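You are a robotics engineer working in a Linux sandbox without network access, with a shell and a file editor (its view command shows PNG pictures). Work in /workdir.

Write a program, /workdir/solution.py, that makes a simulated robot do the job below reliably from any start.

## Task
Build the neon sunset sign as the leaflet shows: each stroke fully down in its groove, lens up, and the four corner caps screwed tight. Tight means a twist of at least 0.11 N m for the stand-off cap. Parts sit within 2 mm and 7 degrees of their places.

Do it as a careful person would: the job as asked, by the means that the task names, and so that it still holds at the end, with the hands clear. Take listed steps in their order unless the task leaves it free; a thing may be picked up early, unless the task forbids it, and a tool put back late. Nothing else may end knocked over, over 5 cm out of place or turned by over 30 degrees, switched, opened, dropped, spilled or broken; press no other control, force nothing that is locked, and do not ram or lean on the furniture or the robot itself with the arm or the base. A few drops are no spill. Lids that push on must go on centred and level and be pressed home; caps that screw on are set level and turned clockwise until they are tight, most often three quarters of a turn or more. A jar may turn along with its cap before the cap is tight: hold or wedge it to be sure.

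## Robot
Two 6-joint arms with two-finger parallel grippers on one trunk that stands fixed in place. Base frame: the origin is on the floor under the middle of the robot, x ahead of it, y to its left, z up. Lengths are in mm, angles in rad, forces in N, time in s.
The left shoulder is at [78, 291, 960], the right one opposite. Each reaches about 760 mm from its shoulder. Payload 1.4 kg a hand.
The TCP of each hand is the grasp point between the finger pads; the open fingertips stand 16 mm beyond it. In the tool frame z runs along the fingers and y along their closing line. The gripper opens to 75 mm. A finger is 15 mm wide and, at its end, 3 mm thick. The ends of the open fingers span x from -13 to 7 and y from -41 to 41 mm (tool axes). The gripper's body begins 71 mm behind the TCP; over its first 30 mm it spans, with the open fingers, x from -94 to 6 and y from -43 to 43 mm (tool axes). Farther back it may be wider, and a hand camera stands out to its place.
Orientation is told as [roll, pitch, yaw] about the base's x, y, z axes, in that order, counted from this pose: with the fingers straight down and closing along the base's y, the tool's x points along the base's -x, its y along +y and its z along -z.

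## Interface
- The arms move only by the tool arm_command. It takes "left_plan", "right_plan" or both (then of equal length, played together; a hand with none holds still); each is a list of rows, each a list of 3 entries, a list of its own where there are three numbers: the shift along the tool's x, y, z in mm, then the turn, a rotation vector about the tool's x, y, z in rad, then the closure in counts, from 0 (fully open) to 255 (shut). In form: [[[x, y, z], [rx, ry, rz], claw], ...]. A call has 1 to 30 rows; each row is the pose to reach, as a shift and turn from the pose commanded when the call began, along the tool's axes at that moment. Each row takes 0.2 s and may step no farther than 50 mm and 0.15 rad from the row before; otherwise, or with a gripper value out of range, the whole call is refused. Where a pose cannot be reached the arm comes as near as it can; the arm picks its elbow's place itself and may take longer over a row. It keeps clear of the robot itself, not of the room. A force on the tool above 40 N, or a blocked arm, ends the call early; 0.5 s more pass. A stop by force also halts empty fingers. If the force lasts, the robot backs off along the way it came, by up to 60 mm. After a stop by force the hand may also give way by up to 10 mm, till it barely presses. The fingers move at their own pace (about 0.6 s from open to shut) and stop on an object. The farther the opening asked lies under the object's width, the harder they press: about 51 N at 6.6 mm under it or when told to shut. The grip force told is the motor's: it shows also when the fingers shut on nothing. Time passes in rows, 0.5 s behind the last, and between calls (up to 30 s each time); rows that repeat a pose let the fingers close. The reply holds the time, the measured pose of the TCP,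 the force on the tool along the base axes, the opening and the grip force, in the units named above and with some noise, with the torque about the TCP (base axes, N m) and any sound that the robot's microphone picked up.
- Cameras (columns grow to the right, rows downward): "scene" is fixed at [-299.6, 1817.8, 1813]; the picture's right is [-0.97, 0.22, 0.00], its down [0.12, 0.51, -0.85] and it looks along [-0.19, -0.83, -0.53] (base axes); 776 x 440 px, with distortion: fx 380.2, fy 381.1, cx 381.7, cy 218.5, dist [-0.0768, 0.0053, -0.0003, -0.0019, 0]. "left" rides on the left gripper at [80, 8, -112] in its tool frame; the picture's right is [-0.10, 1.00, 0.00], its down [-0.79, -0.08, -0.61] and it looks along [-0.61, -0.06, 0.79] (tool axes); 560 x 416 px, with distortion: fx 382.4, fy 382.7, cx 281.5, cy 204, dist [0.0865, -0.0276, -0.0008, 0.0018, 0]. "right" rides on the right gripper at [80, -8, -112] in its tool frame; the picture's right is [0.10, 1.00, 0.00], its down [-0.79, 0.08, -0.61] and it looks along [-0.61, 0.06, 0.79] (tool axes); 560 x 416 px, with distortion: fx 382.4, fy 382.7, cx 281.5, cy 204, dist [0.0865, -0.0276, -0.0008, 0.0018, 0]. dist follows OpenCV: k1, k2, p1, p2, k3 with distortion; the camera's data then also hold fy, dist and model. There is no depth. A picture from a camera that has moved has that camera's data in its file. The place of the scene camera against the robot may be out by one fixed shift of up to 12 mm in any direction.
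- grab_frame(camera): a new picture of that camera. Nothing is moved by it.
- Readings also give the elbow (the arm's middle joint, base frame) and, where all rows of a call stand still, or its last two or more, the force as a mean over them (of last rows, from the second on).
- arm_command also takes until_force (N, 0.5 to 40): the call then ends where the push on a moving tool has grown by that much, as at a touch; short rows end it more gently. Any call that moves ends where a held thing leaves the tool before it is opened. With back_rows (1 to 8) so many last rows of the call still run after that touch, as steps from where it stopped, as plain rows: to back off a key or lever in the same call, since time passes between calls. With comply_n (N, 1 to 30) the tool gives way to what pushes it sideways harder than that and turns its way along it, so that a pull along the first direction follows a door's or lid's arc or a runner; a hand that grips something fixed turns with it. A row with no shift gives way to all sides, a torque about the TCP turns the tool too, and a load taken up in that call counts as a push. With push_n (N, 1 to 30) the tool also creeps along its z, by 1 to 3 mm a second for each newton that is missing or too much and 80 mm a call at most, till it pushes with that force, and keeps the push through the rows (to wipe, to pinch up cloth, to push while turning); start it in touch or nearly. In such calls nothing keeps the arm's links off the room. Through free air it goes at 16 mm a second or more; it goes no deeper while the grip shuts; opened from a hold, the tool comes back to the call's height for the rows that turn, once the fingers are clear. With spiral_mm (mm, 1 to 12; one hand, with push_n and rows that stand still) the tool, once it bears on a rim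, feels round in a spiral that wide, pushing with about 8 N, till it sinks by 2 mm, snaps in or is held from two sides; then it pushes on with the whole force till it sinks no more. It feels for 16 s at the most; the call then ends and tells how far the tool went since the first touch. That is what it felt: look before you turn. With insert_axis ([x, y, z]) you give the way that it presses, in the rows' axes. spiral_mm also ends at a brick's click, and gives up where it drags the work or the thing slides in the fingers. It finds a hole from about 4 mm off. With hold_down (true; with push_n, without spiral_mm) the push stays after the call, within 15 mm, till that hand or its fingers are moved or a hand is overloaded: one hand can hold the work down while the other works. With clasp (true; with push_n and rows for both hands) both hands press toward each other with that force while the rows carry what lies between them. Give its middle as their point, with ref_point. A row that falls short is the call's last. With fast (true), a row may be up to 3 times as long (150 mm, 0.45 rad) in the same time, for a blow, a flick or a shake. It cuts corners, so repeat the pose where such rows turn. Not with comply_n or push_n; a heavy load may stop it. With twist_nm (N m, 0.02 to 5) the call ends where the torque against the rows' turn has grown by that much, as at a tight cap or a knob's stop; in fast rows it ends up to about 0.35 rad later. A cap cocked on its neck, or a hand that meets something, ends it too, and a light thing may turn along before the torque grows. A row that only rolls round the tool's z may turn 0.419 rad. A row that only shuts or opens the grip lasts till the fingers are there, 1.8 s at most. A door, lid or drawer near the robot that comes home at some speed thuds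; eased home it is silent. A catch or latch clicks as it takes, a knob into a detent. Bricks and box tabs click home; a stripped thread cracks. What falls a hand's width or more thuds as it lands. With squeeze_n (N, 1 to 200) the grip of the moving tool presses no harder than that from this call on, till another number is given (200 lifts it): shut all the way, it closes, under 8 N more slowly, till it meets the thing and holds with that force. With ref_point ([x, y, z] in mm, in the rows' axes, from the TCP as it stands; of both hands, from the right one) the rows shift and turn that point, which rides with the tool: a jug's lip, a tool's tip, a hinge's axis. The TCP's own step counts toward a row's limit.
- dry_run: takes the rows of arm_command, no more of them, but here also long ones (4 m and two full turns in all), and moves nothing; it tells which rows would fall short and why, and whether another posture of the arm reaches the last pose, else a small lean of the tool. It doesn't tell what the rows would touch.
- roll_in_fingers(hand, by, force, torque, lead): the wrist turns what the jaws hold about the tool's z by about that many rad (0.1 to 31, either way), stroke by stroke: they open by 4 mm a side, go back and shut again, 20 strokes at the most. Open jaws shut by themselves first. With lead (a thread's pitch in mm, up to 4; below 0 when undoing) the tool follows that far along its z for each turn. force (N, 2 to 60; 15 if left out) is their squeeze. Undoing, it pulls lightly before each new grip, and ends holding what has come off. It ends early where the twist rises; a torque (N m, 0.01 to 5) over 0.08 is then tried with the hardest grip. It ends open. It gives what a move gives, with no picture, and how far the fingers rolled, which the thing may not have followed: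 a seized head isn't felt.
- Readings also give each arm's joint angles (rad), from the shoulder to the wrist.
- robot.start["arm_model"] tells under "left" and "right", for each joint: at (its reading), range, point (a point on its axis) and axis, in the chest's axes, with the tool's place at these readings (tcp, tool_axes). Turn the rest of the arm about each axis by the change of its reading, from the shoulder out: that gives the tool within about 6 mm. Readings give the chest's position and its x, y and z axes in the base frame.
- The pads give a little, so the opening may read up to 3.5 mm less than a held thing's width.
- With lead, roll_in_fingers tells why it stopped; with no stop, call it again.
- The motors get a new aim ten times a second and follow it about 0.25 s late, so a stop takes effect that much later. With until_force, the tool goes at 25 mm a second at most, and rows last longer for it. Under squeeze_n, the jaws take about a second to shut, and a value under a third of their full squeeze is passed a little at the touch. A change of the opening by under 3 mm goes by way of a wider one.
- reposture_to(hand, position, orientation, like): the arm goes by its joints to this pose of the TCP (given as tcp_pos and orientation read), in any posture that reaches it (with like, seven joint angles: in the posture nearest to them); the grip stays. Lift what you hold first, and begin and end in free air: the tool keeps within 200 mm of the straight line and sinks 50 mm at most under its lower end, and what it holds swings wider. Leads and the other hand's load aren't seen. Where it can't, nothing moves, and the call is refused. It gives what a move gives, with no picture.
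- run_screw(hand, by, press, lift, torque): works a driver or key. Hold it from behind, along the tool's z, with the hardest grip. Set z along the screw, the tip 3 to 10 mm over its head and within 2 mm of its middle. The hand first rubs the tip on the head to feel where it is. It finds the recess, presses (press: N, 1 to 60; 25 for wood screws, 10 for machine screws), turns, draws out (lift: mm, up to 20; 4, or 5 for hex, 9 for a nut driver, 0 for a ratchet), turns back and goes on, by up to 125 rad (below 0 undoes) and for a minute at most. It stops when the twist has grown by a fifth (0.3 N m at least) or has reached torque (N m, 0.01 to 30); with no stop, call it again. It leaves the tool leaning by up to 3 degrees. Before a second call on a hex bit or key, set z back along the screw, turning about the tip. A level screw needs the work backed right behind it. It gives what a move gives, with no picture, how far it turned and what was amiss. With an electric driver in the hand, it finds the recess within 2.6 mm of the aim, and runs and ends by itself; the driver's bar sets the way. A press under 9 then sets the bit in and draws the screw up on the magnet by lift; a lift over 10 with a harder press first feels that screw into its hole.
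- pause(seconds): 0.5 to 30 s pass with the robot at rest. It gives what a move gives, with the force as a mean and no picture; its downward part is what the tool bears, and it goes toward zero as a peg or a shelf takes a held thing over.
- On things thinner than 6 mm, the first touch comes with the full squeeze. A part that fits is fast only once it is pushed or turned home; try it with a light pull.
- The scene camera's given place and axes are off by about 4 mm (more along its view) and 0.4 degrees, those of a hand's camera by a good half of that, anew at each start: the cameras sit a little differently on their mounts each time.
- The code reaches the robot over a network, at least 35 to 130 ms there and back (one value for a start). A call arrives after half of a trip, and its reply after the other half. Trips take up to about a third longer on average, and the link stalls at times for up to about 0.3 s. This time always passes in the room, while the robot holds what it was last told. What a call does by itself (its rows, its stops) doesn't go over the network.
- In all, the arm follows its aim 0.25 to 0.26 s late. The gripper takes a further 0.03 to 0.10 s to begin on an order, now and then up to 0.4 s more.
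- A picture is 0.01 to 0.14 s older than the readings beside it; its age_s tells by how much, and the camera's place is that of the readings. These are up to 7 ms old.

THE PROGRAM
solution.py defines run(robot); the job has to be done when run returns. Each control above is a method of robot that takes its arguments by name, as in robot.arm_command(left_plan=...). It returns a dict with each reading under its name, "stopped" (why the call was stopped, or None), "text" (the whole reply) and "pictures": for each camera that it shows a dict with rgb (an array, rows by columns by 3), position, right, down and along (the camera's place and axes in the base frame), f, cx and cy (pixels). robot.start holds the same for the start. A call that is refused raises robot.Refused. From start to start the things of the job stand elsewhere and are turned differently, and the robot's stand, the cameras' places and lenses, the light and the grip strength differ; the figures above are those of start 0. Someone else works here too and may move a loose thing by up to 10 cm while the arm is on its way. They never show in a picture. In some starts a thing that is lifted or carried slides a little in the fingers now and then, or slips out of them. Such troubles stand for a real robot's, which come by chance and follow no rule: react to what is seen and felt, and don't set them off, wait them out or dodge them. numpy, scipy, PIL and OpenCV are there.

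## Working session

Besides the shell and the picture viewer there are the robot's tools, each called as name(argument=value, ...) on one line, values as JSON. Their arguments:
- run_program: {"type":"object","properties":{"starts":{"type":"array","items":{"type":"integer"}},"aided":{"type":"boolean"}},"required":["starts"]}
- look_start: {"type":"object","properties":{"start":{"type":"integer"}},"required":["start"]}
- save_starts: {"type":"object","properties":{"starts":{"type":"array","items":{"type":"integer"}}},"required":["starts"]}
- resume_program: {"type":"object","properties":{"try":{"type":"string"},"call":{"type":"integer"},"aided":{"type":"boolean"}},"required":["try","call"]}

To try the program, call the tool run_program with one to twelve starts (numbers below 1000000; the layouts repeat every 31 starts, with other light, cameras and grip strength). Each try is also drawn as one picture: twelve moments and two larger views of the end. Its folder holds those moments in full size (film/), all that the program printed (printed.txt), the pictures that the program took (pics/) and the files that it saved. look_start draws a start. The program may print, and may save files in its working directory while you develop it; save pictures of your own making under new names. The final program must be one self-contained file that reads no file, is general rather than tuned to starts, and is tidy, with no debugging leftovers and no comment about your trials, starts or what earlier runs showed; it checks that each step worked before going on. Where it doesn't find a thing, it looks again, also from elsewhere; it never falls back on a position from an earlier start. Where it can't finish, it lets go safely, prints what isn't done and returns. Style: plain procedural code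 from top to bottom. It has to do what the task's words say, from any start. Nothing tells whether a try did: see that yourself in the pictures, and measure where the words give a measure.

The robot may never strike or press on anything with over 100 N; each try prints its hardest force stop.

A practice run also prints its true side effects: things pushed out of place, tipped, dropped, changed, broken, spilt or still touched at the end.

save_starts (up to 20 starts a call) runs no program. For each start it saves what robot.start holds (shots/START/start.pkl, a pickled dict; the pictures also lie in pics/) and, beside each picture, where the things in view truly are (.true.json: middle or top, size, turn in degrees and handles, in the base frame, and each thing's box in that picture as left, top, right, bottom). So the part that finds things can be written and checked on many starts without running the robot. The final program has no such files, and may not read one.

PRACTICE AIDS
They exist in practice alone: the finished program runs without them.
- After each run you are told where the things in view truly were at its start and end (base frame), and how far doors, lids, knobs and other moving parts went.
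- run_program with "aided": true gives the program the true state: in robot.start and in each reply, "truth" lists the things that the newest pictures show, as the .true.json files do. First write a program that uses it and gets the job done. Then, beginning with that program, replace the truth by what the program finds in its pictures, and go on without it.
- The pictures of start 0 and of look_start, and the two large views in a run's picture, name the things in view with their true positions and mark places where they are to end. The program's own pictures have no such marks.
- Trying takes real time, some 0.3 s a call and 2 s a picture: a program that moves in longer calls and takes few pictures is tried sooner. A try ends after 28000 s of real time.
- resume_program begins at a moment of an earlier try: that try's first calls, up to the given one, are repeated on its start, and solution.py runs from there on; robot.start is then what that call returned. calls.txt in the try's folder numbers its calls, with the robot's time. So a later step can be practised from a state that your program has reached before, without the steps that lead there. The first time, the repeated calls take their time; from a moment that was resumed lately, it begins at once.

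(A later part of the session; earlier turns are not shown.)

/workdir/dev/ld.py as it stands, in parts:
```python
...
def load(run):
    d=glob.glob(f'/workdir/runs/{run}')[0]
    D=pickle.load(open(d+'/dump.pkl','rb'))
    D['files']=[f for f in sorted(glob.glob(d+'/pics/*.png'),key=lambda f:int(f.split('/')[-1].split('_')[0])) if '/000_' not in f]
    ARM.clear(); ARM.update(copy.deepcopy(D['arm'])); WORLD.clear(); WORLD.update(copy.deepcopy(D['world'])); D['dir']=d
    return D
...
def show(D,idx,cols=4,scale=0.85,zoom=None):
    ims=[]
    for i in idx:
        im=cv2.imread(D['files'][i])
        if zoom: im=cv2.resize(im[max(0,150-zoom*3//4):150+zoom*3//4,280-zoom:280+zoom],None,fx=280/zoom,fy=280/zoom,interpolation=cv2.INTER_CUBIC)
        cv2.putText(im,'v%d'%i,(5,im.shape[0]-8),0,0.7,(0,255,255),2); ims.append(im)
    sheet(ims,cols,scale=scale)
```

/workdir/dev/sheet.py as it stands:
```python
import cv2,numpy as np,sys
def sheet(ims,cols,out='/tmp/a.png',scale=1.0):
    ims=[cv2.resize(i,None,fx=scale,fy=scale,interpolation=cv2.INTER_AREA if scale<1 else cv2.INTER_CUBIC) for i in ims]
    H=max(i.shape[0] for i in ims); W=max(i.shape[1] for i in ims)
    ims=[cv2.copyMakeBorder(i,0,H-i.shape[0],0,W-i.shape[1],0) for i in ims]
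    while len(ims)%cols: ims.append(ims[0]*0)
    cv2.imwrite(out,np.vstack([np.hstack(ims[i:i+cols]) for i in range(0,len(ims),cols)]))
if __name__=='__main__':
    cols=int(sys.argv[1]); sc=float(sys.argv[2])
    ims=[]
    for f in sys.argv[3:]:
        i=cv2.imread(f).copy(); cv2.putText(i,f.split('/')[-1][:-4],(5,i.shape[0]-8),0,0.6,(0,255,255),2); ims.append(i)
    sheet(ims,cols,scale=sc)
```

```bash
cd /workdir/dev; grep -n "flat_guesses\|patches(" src/*.py; grep -n "" ../runs/036_start125/log.txt | sed -n '/GROOVE 0/,+45p' | cut -c1-220; cat > t26.py <<'E'
from ld import *
D=load('036_start125')
show(D,list(range(50,59)),3,0.9)
E
python t26.py
```

```text
src/p3_parts.py:212:def flat_guesses(view, kind, middle, level):
src/p3_parts.py:234:def patches(view, colour, level):
src/p3_parts.py:252:        for middle, length in patches(view, colour, level):
src/p3_parts.py:264:                    fits += [ray_fit(view, kind, guess) for guess in flat_guesses(view, 'ray', middle, level)]
src/p3_parts.py:266:                    fits += [fit_thing(view, kind, guess) for guess in flat_guesses(view, kind, middle, level)]
78:[260 c150 v50] GROOVE 0 sun
79:[260 c150 v50] PLAN sun ('left', 4.3, [649.0, 170.0, 740.0], 'tilt', 35, 'skew', 0, [580.0, 184.0])
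80:[273 c154 v51]   refit sun [-1.33, 0.95, 0.19] 0.04 78 0.93 0.39
81:[273 c154 v51]   settle [3.94, -1.97, -27.4] [-0.16, 0.09, -0.2] [0.0, -2.0, -3.0]
82:[276 c156 v51]   settle [0.93, -0.73, 0.29] [0.06, -0.34, 0.0] [1.0, -2.0, -2.0]
83:[276 c157 v52]   refit sun [0.47, 0.56, -0.05] 0.34 89 0.86 0.41
84:[276 c157 v52]   settle [1.54, -0.24, -14.74] [0.03, -0.32, 0.34] [1.0, -2.0, -2.0]
85:[280 c159 v52]   settle [-0.93, 1.15, -1.16] [0.18, 0.12, 0.3] [0.0, -1.0, -4.0]
86:[280 c160 v52] closed 7.0 50.0 level 740.15 miss [-1.66, 1.48, -1.53]
87:[280 c161 v53]   grip ([0.5, -0.4, 0.0], 0.48, 0.95) ([0.8, -0.4, -0.1], 0.58, 0.82)
88:[280 c161 v53]   shown 0.97 None 
89:[283 c162 v53] TEXT stopped in row 9 (left hand): the held thing left the tool; the commanded pose is now the measured one
90:[283 c162 v53] STOPPED stopped in row 9 (left hand): the held thing left the tool; the commanded pose is now the measured one
91:[283 c162 v53] DROPPED sun [608.55, 155.47, 755.0] 0.2
92:[286 c164 v53] SEARCH sun [608.55, 155.47, 755.0]
93:[292 c169 v54]   take_in sun [('sun', [528.0, 150.0, 740.0], 0.78)]
94:[292 c169 v54] PLAN sun ('left', 2.2, [528.0, 150.0, 740.0], 'tilt', 8, 'skew', 0, '')
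95:[297 c172 v55]   refit sun [1.15, -2.74, 0.23] -10.06 69 0.65 0.72
96:[297 c172 v55]   settle [3.46, -4.81, -27.96] [-0.1, 0.23, -10.59] [-1.0, -1.0, -3.0]
97:[301 c174 v55]   settle [0.13, -1.06, 0.55] [-0.04, 0.19, 0.17] [-1.0, -2.0, -3.0]
98:[301 c175 v56]   refit sun [0.21, -1.87, 0.22] -3.08 51 0.57 0.82
99:[301 c175 v56]   settle [1.37, -3.52, -14.21] [0.0, 0.17, -2.91] [-1.0, -2.0, -3.0]
100:[304 c177 v56]   settle [1.96, 0.19, 1.78] [-0.07, -0.3, -0.12] [1.0, -1.0, -1.0]
101:[305 c178 v56]   settle [1.66, 0.1, 1.48] [-0.07, -0.3, -0.12] [0.0, -1.0, 1.0]
102:[306 c179 v56]   settle [0.84, 0.34, -0.13] [-0.02, -0.19, -0.12] [-0.0, -1.0, 0.0]
103:[307 c180 v56] closed 7.8 49.6 level 740.45 miss [0.67, 1.14, -0.45]
104:[307 c181 v57]   grip ([-0.3, -0.3, -0.0], 0.11, 1.39) ([-1.5, -0.0, -0.2], 0.33, 1.08)
105:[307 c181 v57]   shown 0.55 None 
106:[307 c181 v57] WAY 0 -92 -1 9 14 1.23
107:[314 c184 v57] TEXT heard: thud
108:[314 c185 v58]   grip ([-0.2, -0.1, -0.0], 0.21, 1.29) ([0.3, -0.0, 0.5], 0.42, 0.99)
109:[314 c185 v58]   shown 0.7 0.55 
110:[317 c187 v59]   locate None [([259.0, 84.0], -88.0)]
111:[320 c189 v60]   locate None [([259.0, 84.0], -88.0)]
112:[329 c193 v61]   locate None [([259.0, 85.0], -88.0)]
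113:[338 c196 v62]   locate None [([259.0, 85.0], -88.0)]
114:[349 c200 v63]   grip ([0.0, -0.2, 0.0], 0.12, 1.37) ([-0.5, -0.1, 0.2], 0.45, 0.94)
115:[349 c200 v63]   shown 0.75 0.55 
116:[351 c201 v63] DOWN sun [-1.59, 0.05, 0.84]
```

View /tmp/a.png

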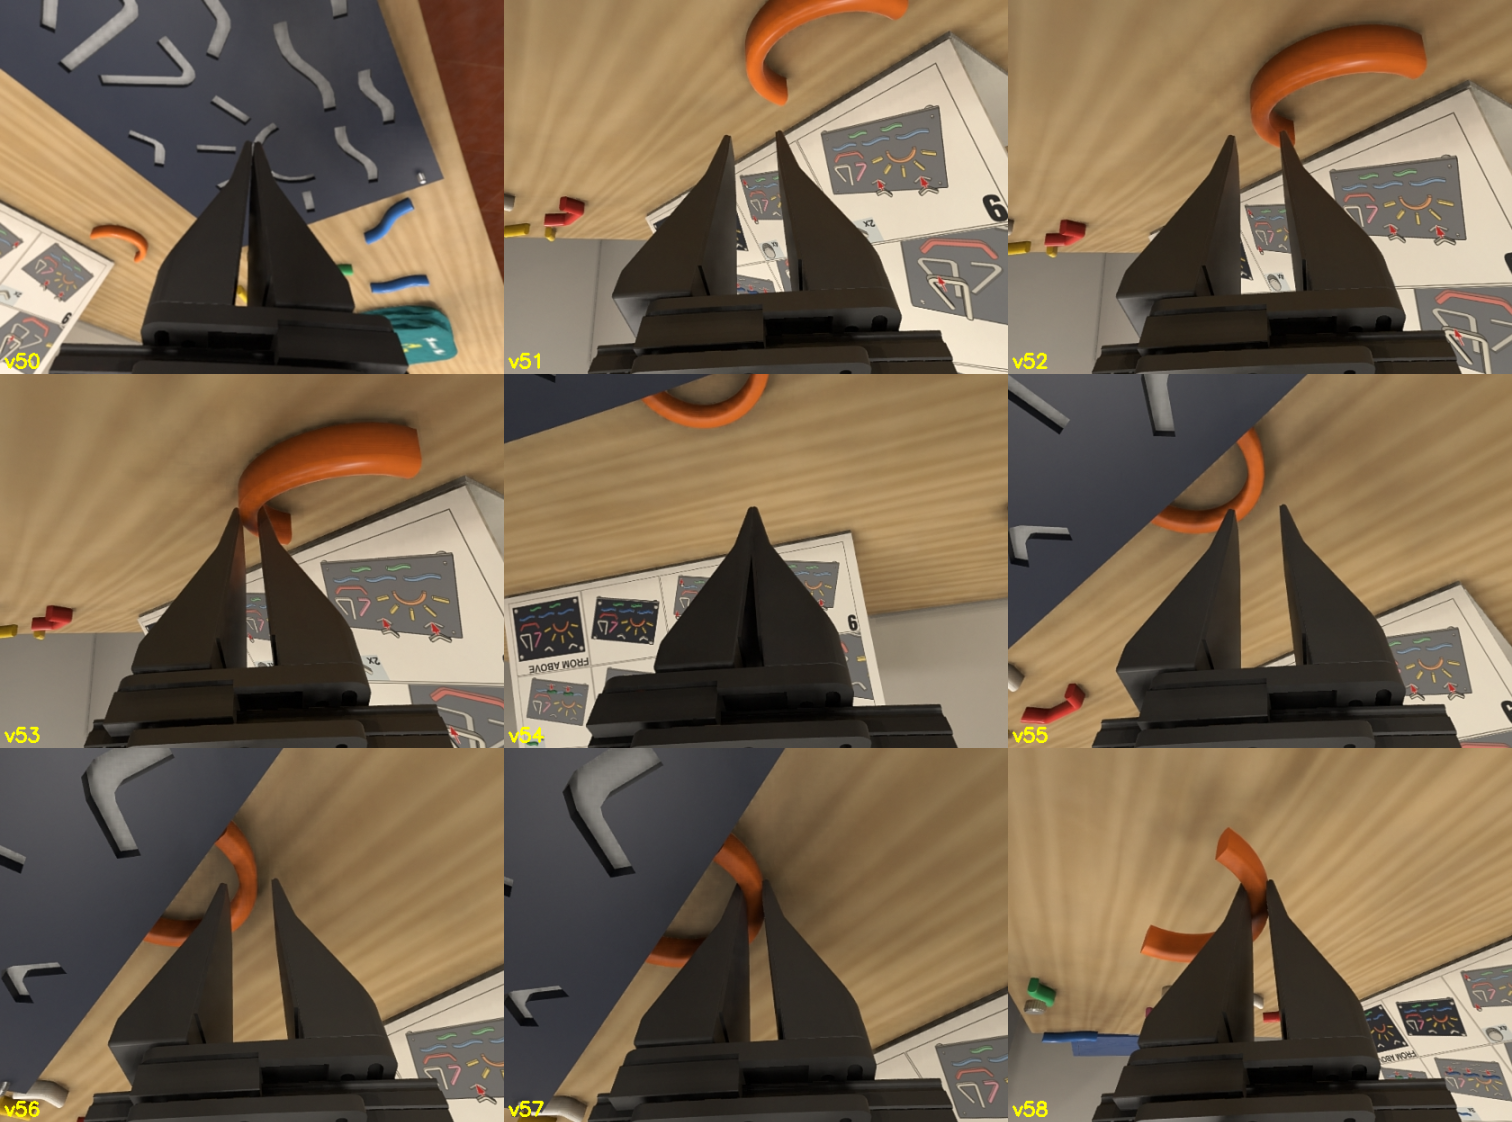

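```bash
cd /workdir/dev; cat src/p4_motion.py; sed -n '/^def new_thing/,/^def /p;/^def board_footprint/,/^def /p;/^def staging_plan/,/^def /p;/^def travel/,/^def /p;/^def way_up/,/^def /p' src/p5_plan.py
```

```text
# ---------------------------------------------------------------- moving

SHUT = 255
# With its elbow straighter than this an arm swings for a while after a move.
SWINGING_ELBOW = 1.3


def claw_for(width):
    return int(np.clip(round(SHUT * (1 - width / FULL_OPENING)), 0, SHUT))


def take_readings(reply):
    for hand in HANDS:
        T = pose(reply[hand + '_tcp_pos'])
        T[:3, :3] = Rotation.from_euler('xyz', reply[hand + '_orientation']).as_matrix() @ FINGERS_DOWN
        ARM[hand].update(read=T, joints=backward(hand, T), width=reply[hand + '_width'])
    WORLD['time'] = reply['t']  #DBG
    WORLD['reply'] = {k: v for k, v in reply.items() if k not in ('pictures', 'truth')}  #DBG


def tool(hand):
    """Where the TCP is."""
    return true_pose(hand, ARM[hand]['joints'])


def aim(hand):
    """Where the TCP was last told to be."""
    return true_pose(hand, backward(hand, ARM[hand]['aim']))


def within_a_row(A, B):
    step = inverse(A) @ B
    return max(norm(step[:3, 3]) / 48, norm(turn_of(step)) / 0.14)


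def drive(hand, path, claw=None, **options):
    """Plays a list of true poses; True where it ran to its end."""
    arm = ARM[hand]
    arm['claw'] = arm['claw'] if claw is None else claw
    aims, rows = [arm['aim']] + list(forward(hand, readings_for(hand, np.array(path)))), []
    for A, B in zip(aims, aims[1:]):
        count = max(1, math.ceil(within_a_row(A, B) / (3 if options.get('fast') else 1)))
        rows += [blend(A, B, (i + 1) / count) for i in range(count)]
    joints = backward(hand, np.array(aims))
    arm['swinging'] |= (elbow_at(hand, true_pose(hand, joints[-8:])).min() < SWINGING_ELBOW
                        and np.ptp(joints, axis=0).max() > 0.012)
    while rows:
        steps = [inverse(arm['aim']) @ T for T in rows[:30]]
        count = next((i for i, step in enumerate(steps) if norm(turn_of(step)) > 2.7), len(steps))
        plan = [[step[:3, 3].tolist(), turn_of(step).tolist(), arm['claw']] for step in steps[:count]]
        arm['aim'], rows = rows[count - 1], rows[count:]
        reply = WORLD['robot'].arm_command(**{hand + '_plan': plan}, **options)
        take_readings(reply)
        trace('drive', reply, plan)  #DBG
        arm['stop'] = reply['stopped'] or ''
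        if arm['stop'] or 'out of reach' in reply['text']:
            log('STOPPED', reply['stopped'])  #DBG
            arm.update(aim=arm['read'], adrift=True)
            return False
    return True


def calm(hand):
    """Waits till the arm has stopped swinging."""
    for seconds in (0.5, 0.8) * 3 if ARM[hand]['swinging'] else ():
        before = apply(tool(hand), TIP)
        take_readings(WORLD['robot'].pause(seconds=seconds))
        WORLD['calls'] += 1  #DBG
        log('  calm', apply(tool(hand), TIP) - before, ARM[hand]['joints'][2]) if norm(apply(tool(hand), TIP) - before) > 0.7 else 0  #DBG
        if norm(apply(tool(hand), TIP) - before) < 0.7:
            break
    ARM[hand]['swinging'] = False


def anchor(hand):
    """After a stop the arm's own aim isn't known; in free air this sets it anew."""
    arm, robot = ARM[hand], WORLD['robot']
    if arm['adrift']:
        angles = Rotation.from_matrix(arm['aim'][:3, :3] @ FINGERS_DOWN).as_euler('xyz')
        try:
            reply = robot.reposture_to(hand=hand, position=arm['aim'][:3, 3].tolist(), orientation=angles.tolist(),
                                       like=np.insert(arm['joints'], 2, 0).tolist())
        except robot.Refused:
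            log('REFUSED anchor')  #DBG
            return
        take_readings(reply)
        trace('anchor', reply, None)  #DBG
        arm['adrift'] = False


def set_grip(hand, width, **options):
    return drive(hand, [aim(hand)], claw_for(width), **options)


def unload(hand):
    """Takes all but a little of the push off the tool; slowly, or the arm would spring up."""
    start, now = aim(hand), tool(hand)
    end = pushing(hand, now, apply(now, TIP), (0, 0, -0.6), 0)
    drive(hand, [blend(start, end, share) for share in (0.22, 0.44, 0.62, 0.77, 0.88, 0.96, 1)])


def rise(hand, height):
    return drive(hand, [above(hand, tool(hand), share * height + 3) for share in (0, 0.15, 0.4, 0.7, 1)])


def lag_of(hand):
    """How far the joints' aims lie beyond the joints."""
    return backward(hand, ARM[hand]['aim']) - ARM[hand]['joints']


def pushing(hand, T, point, force, lag):
    """The aim at which the soft arm, with its tool held at the pose T, pushes with a force at a point."""
    joints = readings_for(hand, T)
    local = inverse(true_pose(hand, joints)) @ [*point, 1]
    levers = (true_pose(hand, joints + 0.001 * np.eye(6)) @ local)[:, :3] - point
    joints = joints + lag + levers @ force / JOINT_STIFFNESS
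    return in_reach(hand, true_pose(hand, np.clip(joints, JOINT_LOW + 0.01, JOINT_HIGH - 0.01)), STRAIGHTEST_ELBOW - 0.01)


def miss_of(hand, goal):
    """How far the fingertips are from their place at the goal, and the turn that is left."""
    now = tool(hand)
    return apply(goal, TIP) - apply(now, TIP), turn_of(goal @ inverse(now))


def settle(hand, goal, level, height, turn=0.02, tries=6):
    """Creeps up to a pose until it is within these distances of it, sideways and in height."""
    for attempt in range(tries + 1):
        calm(hand)
        shift, twist = miss_of(hand, goal)
        log('  settle', shift, np.degrees(twist), (aim(hand) - tool(hand))[:3, 3].round())  #DBG
        beside = norm(shift[:2]) > level or norm(twist) > turn
        there, held_up = not beside and abs(shift[2]) < height, norm((aim(hand) - tool(hand))[:3, 3]) > 22
        if there or attempt == tries or attempt and held_up:
            return there
        # Small corrections to the side would upset the height, through the joints' friction.
        end = goal if beside or norm(shift) > 8 else raised(tool(hand), shift[2])
        start, end = aim(hand), pushing(hand, end, end[:3, 3], np.zeros(3), lag_of(hand))
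        shares = (0.1, 0.3, 0.52, 0.72, 0.87, 0.96, 1) if norm(shift) > 8 else (0.5, 0.85, 1)
        if not drive(hand, [blend(start, end, share) for share in shares]):
            return False


def look(hand):
    """A new view from this hand's camera."""
    calm(hand)
    reply = WORLD['robot'].grab_frame(camera=hand)
    view = make_view(hand, reply['pictures'][hand], ARM[hand]['joints'], ARM[hand]['width'])
    WORLD['truth'] = reply.get('truth')  #DBG
    keep_view(view, reply['pictures'][hand])  #DBG
    return view


def swing(hand, start, end):
    """Poses along the joints' own way from start to end, nowhere lower than the straight line."""
    first, last = readings_for(hand, start), readings_for(hand, end)
    fine = true_pose(hand, first + np.linspace(0, 1, 11)[:, None] * (last - first))
    count = math.ceil(10.5 * max(within_a_row(A, B) for A, B in zip(fine, fine[1:])) + 1e-6)
    shares = np.linspace(0, 1, count + 1)[1:]
    path = true_pose(hand, first + shares[:, None] * (last - first))
    path[:, 2, 3] = np.maximum(path[:, 2, 3], start[2, 3] + shares * (end[2, 3] - start[2, 3]))
    return list(path)


def eased(path):
    """The same way, with its speed run up and down over a second, in which an arm's swing cancels out."""
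    last = len(path) - 1
    marks = np.convolve(np.pad(np.arange(last + 1.0), 4, 'edge'), np.ones(5), 'valid')[1:] / 5
    return [blend(path[int(mark)], path[min(int(mark) + 1, last)], mark % 1) for mark in marks]
def board_footprint(board, margin=0.0):
    mask = np.zeros(MAP_SHAPE, np.uint8)
    corners = (BOARD_HALF + margin) * np.sign(STUDS)
    fill_hull(mask, cells_of(apply(board, np.c_[corners, np.zeros(4)])))
    return mask


def map_table(views):
def way_up(hand, T):
    """Poses from T up to the carrying level, and from there inward till the arm is steady."""
    height = CARRY_Z + 45 * max(0.0, STEADY_ELBOW - elbow_at(hand, T)) - apply(T, TIP)[2]
    path = [T] + [above(hand, T, share * height) for share in (0.2, 0.55, 1) if height > 0]
    steady = within_reach(hand, path[-1], STEADY_ELBOW)
    count = math.ceil(norm((steady - path[-1])[:3, 3]) / 14)
    return path + [blend(path[-1], steady, (i + 1) / count) for i in range(count)]


def drawn_in(hand, T, distance):
def travel(hand, goal, claw=None):
    """Goes up, over and down to the goal."""
    arm, up, down = ARM[hand], way_up(hand, aim(hand)), way_up(hand, goal)[::-1]
    level = apply(up[0], TIP)[2]
    swaying = level < CARRY_Z + 50 and elbow_at(hand, up[0]) < STRETCHED_ELBOW + 0.1
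    over = way_over(hand, up[-1], down[0])
    over = eased(over) if elbow_at(hand, np.array(over + down)).min() < SWINGING_ELBOW else over[1:]
    down = eased(down) if elbow_at(hand, goal) < STRETCHED_ELBOW + 0.1 else down[1:]
    if swaying or arm['adrift'] or level < BOARD_Z and claw not in (None, arm['claw']):
        if not drive(hand, eased(up) if swaying else up[1:] or up) and arm['held']:
            return False
        anchor(hand)
        if swaying:
            calm(hand)
        up = []
    return drive(hand, up[1:] + over + down + [goal] * (1 if down else 2), claw)


def mirrored_pose(hand, x, y, z, heading, tilt):
def new_thing(kind, T, askew=False):
    """A loose thing; one that may not stand level is askew, and troubles mark grasps that failed."""
    return {'kind': kind, 'pose': T, 'askew': askew, 'moves': 0,
            'troubles': {hand: np.zeros(len(GRASPS[kind]['cost'])) for hand in HANDS}}


def blame(thing, hand, grasp):
def staging_plan(thing, first, second, avoid=None):
    """The best place on the table between a first and a second grasp, by their costs for each hand."""
    kind, maps = thing['kind'], height_maps(things_but(thing))
    places, cramped = free_places(kind, maps, avoid)
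    if not len(places):
        return None
    rough = cramped + sum(best_legs(kind, places, costs)[0] for costs in (first, second))
    chosen = np.argsort(rough)[:300]
    there, hands, grasps = best_legs(kind, places[chosen], first, maps)
    onward = best_legs(kind, places[chosen], second, maps)[0]
    best = np.argmin(cramped[chosen] + there + onward)
    if not np.isfinite(there[best] + onward[best]):
        return None
    return {'cost': there[best] + onward[best], 'onward': onward[best], 'hand': str(hands[best]),
            'grasp': grasps[best], 'place': places[chosen[best]]}


def plan_for(things, finish):
```

```bash
cd /workdir/dev; cat src/p7_d_stroke.py; cat src/dbg.py; ls ../runs | cut -c1-3 | sort | uniq -c | tail -12; for r in 030 031 032 033 034 036; do ls ../runs/${r}_*/dump.pkl 2>/dev/null | wc -l; done
```

```text
# ---------------------------------------------------------------- setting a stroke in

# Where the lead comes down, along the groove from its end and across it.
TAPS = [(-3, 0), (-3.5, -2.3), (-3.5, 2.3), (-5.5, 0)]
TAP_FORCE, END_FORCE, WAG = 2.5, 2.8, math.radians(1.5)


def press_in(hand, way, slack):
    """From above its groove, taps a stroke's lead in and then lowers the rest; True if it went down to within slack."""
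    held, side = ARM[hand]['held'], way['side']
    mouth, end = raised(WORLD['board'] @ way['seat'] @ way['frame'], GROOVE_DEPTH), way['frame'][:3, 3]

    def lead_place():
        T = inverse(mouth) @ held_pose(hand) @ way['frame']
        return T[:3, 3] - [0, 0, FOOT_HALF_WIDTH * abs(T[2, 1])]

    def step(place, force=(0, 0, 0), share=1.0, yaw=0.0):
        T = led_in(way, place, share, yaw)
        at = T @ inverse(held['grip'])
        return pushing(hand, at, apply(T, end) if share else apply(at, TIP), mouth[:3, :3] @ force, lag)

    def note(tag):  #DBG
        log('  I', tag, lead_place(), np.degrees(turn_of(inverse(mouth) @ held_pose(hand) @ way['frame'])))  #DBG

    rim = 0.0
    for x, y in TAPS:
        y = side * (y - 6 * way['roll'])
        lag = lag_of(hand) if lead_place()[2] > rim + 2 else lag
        drive(hand, [step((x, y, rim + height)) for height in (5, 4, 3.3, 3)])
        note('near')  #DBG
        lag = lag_of(hand)
        drive(hand, [step((x, y, rim + 3 - 6 * share), (0, 0, -TAP_FORCE * share ** 2)) for share in (0.3, 0.6, 0.85, 1)]
              + [step((x, y + side * share, rim - 4), (0, side * share * TAP_FORCE, -TAP_FORCE))
                 for share in (0, 0.5, 1, 1, 0.3)])
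        note('tap')  #DBG
        if lead_place()[2] < rim - 2.6:
            break
        rim = max(rim, lead_place()[2] - 0.5)
        drive(hand, [step((x, y, height)) for height in (rim, rim + 3)])
    else:
        return False
    x, y, floor = lead_place()
    drive(hand, [step((x + share * (0.5 - x), y / 2, floor), (share * END_FORCE, across * side, -1))
                 for share, across in ((0.3, 0.5), (0.7, 1), (1, 0), (1, -1), (1, 0), (1, 1), (1, 0))])
    note('along')  #DBG
    if lead_place()[0] > 6.3 or lead_place()[2] > floor + 1.7:
        return False
    shares = (0.88, 0.76, 0.65, 0.55, 0.46, 0.38, 0.31, 0.25, 0.2, 0.15, 0.11, 0.07, 0.04, 0.02, 0.01, 0.01)
    drive(hand, [step((0.5, 0, floor), (END_FORCE, 1.2 * math.cos(turn), -1.5 - 2 * (1 - share)), share, WAG * math.sin(turn))
                 for share, turn in zip(shares, np.arange(1, 17) * math.pi / 2)])
    note('level')  #DBG
    if norm(lead_place()[:2]) > 9:
        return False
    for wider in (1, 2):
        turns = np.arange(12) * math.pi / 3
        sizes = np.minimum(1, np.minimum(turns + 0.6, turns[-1] - turns) / 2)
        drive(hand, [step((0, 0, floor), (3 * size * math.cos(turn), 3 * size * math.sin(turn), -2.5 - 0.35 * turn), 0,
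                          wider * size * WAG * math.sin(1.5 * turn)) for size, turn in zip(sizes, turns)])
        note('final')  #DBG
        if lead_place()[2] < floor + 1.3:
            break
    return lead_place()[2] < floor + slack and holding(hand)


def seat_offset(view, groove):
    """How far a stroke appears from its seat at the most; None where the view doesn't tell."""
    kind, seat = GROOVES[groove][0], seat_of(groove)
    if not see_board(view, (WORLD['board'] @ seat)[:3, 3], silhouette(view, kind, WORLD['board'] @ seat, 7)):
        return None
    T, line = WORLD['board'] @ seat, MESHES[kind][:, 5]
    fit = fit_thing(view, kind, T, np.diag(1 / np.square([5, 5, 0.02, 0.001, 0.001, 0.2])), (8, 5, 3, 2), sunk=True)
    offset = norm(apply(fit['pose'], line) - apply(T, line)).max() if fit and fit['share'] > 0.3 else np.inf
    log('  offset', groove, offset, fit and (fit['hits'], round(float(fit['share']), 2)), true_near(T[:3, 3]))  #DBG
    return offset


def is_seated(hand, groove):
    """Looks from up to four sides whether a stroke is down in its groove."""
    offsets = []
    for _, view in zip(range(4), close_views(hand, WORLD['board'] @ seat_of(groove), (90, -90))):
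        offset = seat_offset(view, groove)
        offsets += [] if offset is None else [offset]
        if offsets and (offsets[0] < 1.4 or len(offsets) > 1 and max(offsets) < 2.0):
            return True
        if len(offsets) == 3 or len(offsets) == 2 and min(offsets) > 2.5:
            break
    return not offsets or np.median(offsets) < 2.0


def try_groove(hand, groove):
    """Tries the best ways into a groove with the held stroke; True if it is down."""
    ways, costs = ways_into(groove), way_costs(hand, groove, [ARM[hand]['held']['grasp']], height_maps())[:, 0]
    for slack in (1.3, 2.6):
        way = ways[np.argmin(costs)]
        log('WAY', groove, round(math.degrees(yaw_of(way['frame']))), way['side'], round(math.degrees(way['pitch'])), round(math.degrees(way['roll'])), costs.min())  #DBG
        costs[np.argmin(costs)] += 1.2
        if not hover(hand, lambda: led_in(way, (-3, 0, 12))):
            return False
        log('  joints', ARM[hand]['joints'])  #DBG
        if press_in(hand, way, slack):
            return True
        log('NOT DOWN')  #DBG
        unload(hand)
    return False


def give_back(hand, finish):
    """Sets aside a held thing that wouldn't go in, to be taken afresh and in another way."""
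    held, maps = ARM[hand]['held'], height_maps()
    print(f'The {held["kind"]} would not go in; taking it afresh.')
    blame(held, hand, held['grasp'])
    set_aside(hand, {other: finish(other, maps) + GRASPS[held['kind']]['cost'] + held['troubles'][other] for other in HANDS})


def note_unseated(groove):
    """Finds a stroke that lies on the board about its groove."""
    log('NOT SEATED', groove)  #DBG
    kind, seat = GROOVES[groove][0], WORLD['board'] @ seat_of(groove)
    print(f'The {kind} is not down in its groove.')
    WORLD['filled'].discard(groove)
    if not any(take_in(view, kind) for view in views_of(seat[:3, 3], 220)):
        WORLD['things'].append(new_thing(kind, raised(seat, 3), askew=True))


def build_stroke(groove):
    """Fetches a groove's stroke, sets it in and checks it; False if it won't stay down."""
    def finish(hand, maps):
        return groove_costs(hand, groove, maps)

    for _ in range(7):
        hand = fetch(GROOVES[groove][0], finish)
        if hand is None:
            return False
        if try_groove(hand, groove):
            let_go(hand, RELEASE_ROOM)
            if is_seated(hand, groove):
                print(f'Stroke {groove + 1}, the {GROOVES[groove][0]}, is in.')
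                WORLD['filled'].add(groove)
                return True
            note_unseated(groove)
        elif ARM[hand]['held']:
            give_back(hand, finish)
    return False


def unseated_grooves():
    """Looks over the whole sign once more; the grooves whose strokes are no longer down."""
    doubtful = set(WORLD['filled'])
    for x, y in ((-95, 40), (-70, -60), (70, -60), (80, 30), (0, 50)):
        for view in views_of(apply(WORLD['board'], (x, y, 0)), 210):
            for groove in sorted(doubtful):
                seat = WORLD['board'] @ seat_of(groove)
                if overlap(view, GROOVES[groove][0], seat)[1] > 0.9 and norm((seat - view['camera'])[:3, 3]) < 270:
                    offset = seat_offset(view, groove)
                    doubtful -= {groove} if offset is not None and offset < 1.2 else set()
            break
    log('DOUBTFUL', sorted(doubtful))  #DBG
    return [groove for groove in sorted(doubtful) if not is_seated(nearer_hand((WORLD['board'] @ seat_of(groove))[:3, 3]), groove)]

import pickle, time, copy  #DBG
VIEWS = []  #DBG
TRACE = []  #DBG
def log(*a):  #DBG
    line = ' '.join(str(x) for x in ['[%.0f c%d v%d]' % (WORLD.get('time', 0), WORLD.get('calls', 0), len(VIEWS) - 1)] + [np.round(x, 2).tolist() if isinstance(x, (np.ndarray, float, np.floating)) else x for x in a])  #DBG
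    open('log.txt', 'a').write(line + '\n')  #DBG
def trace(tag, reply, plans):  #DBG
    TRACE.append((tag, {k: v for k, v in reply.items() if k not in ('pictures', 'truth')}, {h: ARM[h]['aim'].copy() for h in HANDS}))  #DBG
    WORLD['calls'] = WORLD.get('calls', 0) + 1  #DBG
    extra = [l for l in reply['text'].split('\n') if l and not l.startswith(('left_', 'right_', 'chest', 't:', 'stops so far')) and 'joints allow' not in l]  #DBG
    if extra: log('TEXT', *extra)  #DBG
def snapshot():  #DBG
    return copy.deepcopy(dict(arm={h: dict(ARM[h], held=ARM[h]['held'] and dict(ARM[h]['held'], view=None)) for h in HANDS}, world={k: v for k, v in WORLD.items() if k not in ('robot', 'table', 'unseen', 'fixtures', 'misses', 'reply', 'truth', 'views')}))  #DBG
def keep_view(view, picture):  #DBG
    WORLD['calls'] = WORLD.get('calls', 0) + 1  #DBG
    view['n'] = len(VIEWS)  #DBG
    s = snapshot()  #DBG
    for h in HANDS: s['arm'][h]['sights'] = [0] * len(s['arm'][h]['sights'])  #DBG
    VIEWS.append(dict(hand=view['hand'], joints=view['joints'], width=view['width'], picture={k: v for k, v in picture.items() if k != 'rgb'}, state=s, truth=WORLD.get('truth')))  #DBG
def dump():  #DBG
    pickle.dump(dict(views=VIEWS, trace=TRACE, arm={h: dict(ARM[h], held=None) for h in HANDS}, world={k: v for k, v in WORLD.items() if k not in ('robot', 'views')}), open('dump.pkl', 'wb'))  #DBG
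def off_seat(T, groove, board=None):  #DBG
    d = inverse((WORLD['board'] if board is None else board) @ seat_of(groove)) @ T  #DBG
    if d[0, 0] < 0: d = pose(turn=(0, 0, math.pi)) @ d  #DBG
    return np.r_[d[:3, 3], np.degrees(turn_of(d))]  #DBG
def true_near(place):  #DBG
    things = [t for t in WORLD.get('truth') or [] if 'board' not in t['name']]  #DBG
    t = min(things, key=lambda t: norm(np.array(t['centre']) - place), default=None)  #DBG
    return t and (t['name'], t['centre'], t.get('yaw'), t.get('tilt'), t.get('foot_top_z'))  #DBG
def true_board():  #DBG
    return [(t['centre'][:2], t['yaw']) for t in WORLD.get('truth') or [] if 'board' in t['name']]  #DBG
     12 025
      4 026
      6 027
      6 028
     12 029
     12 030
      1 031
      1 032
      1 033
      1 034
     12 035
     12 036
12
0
0
0
0
12
```

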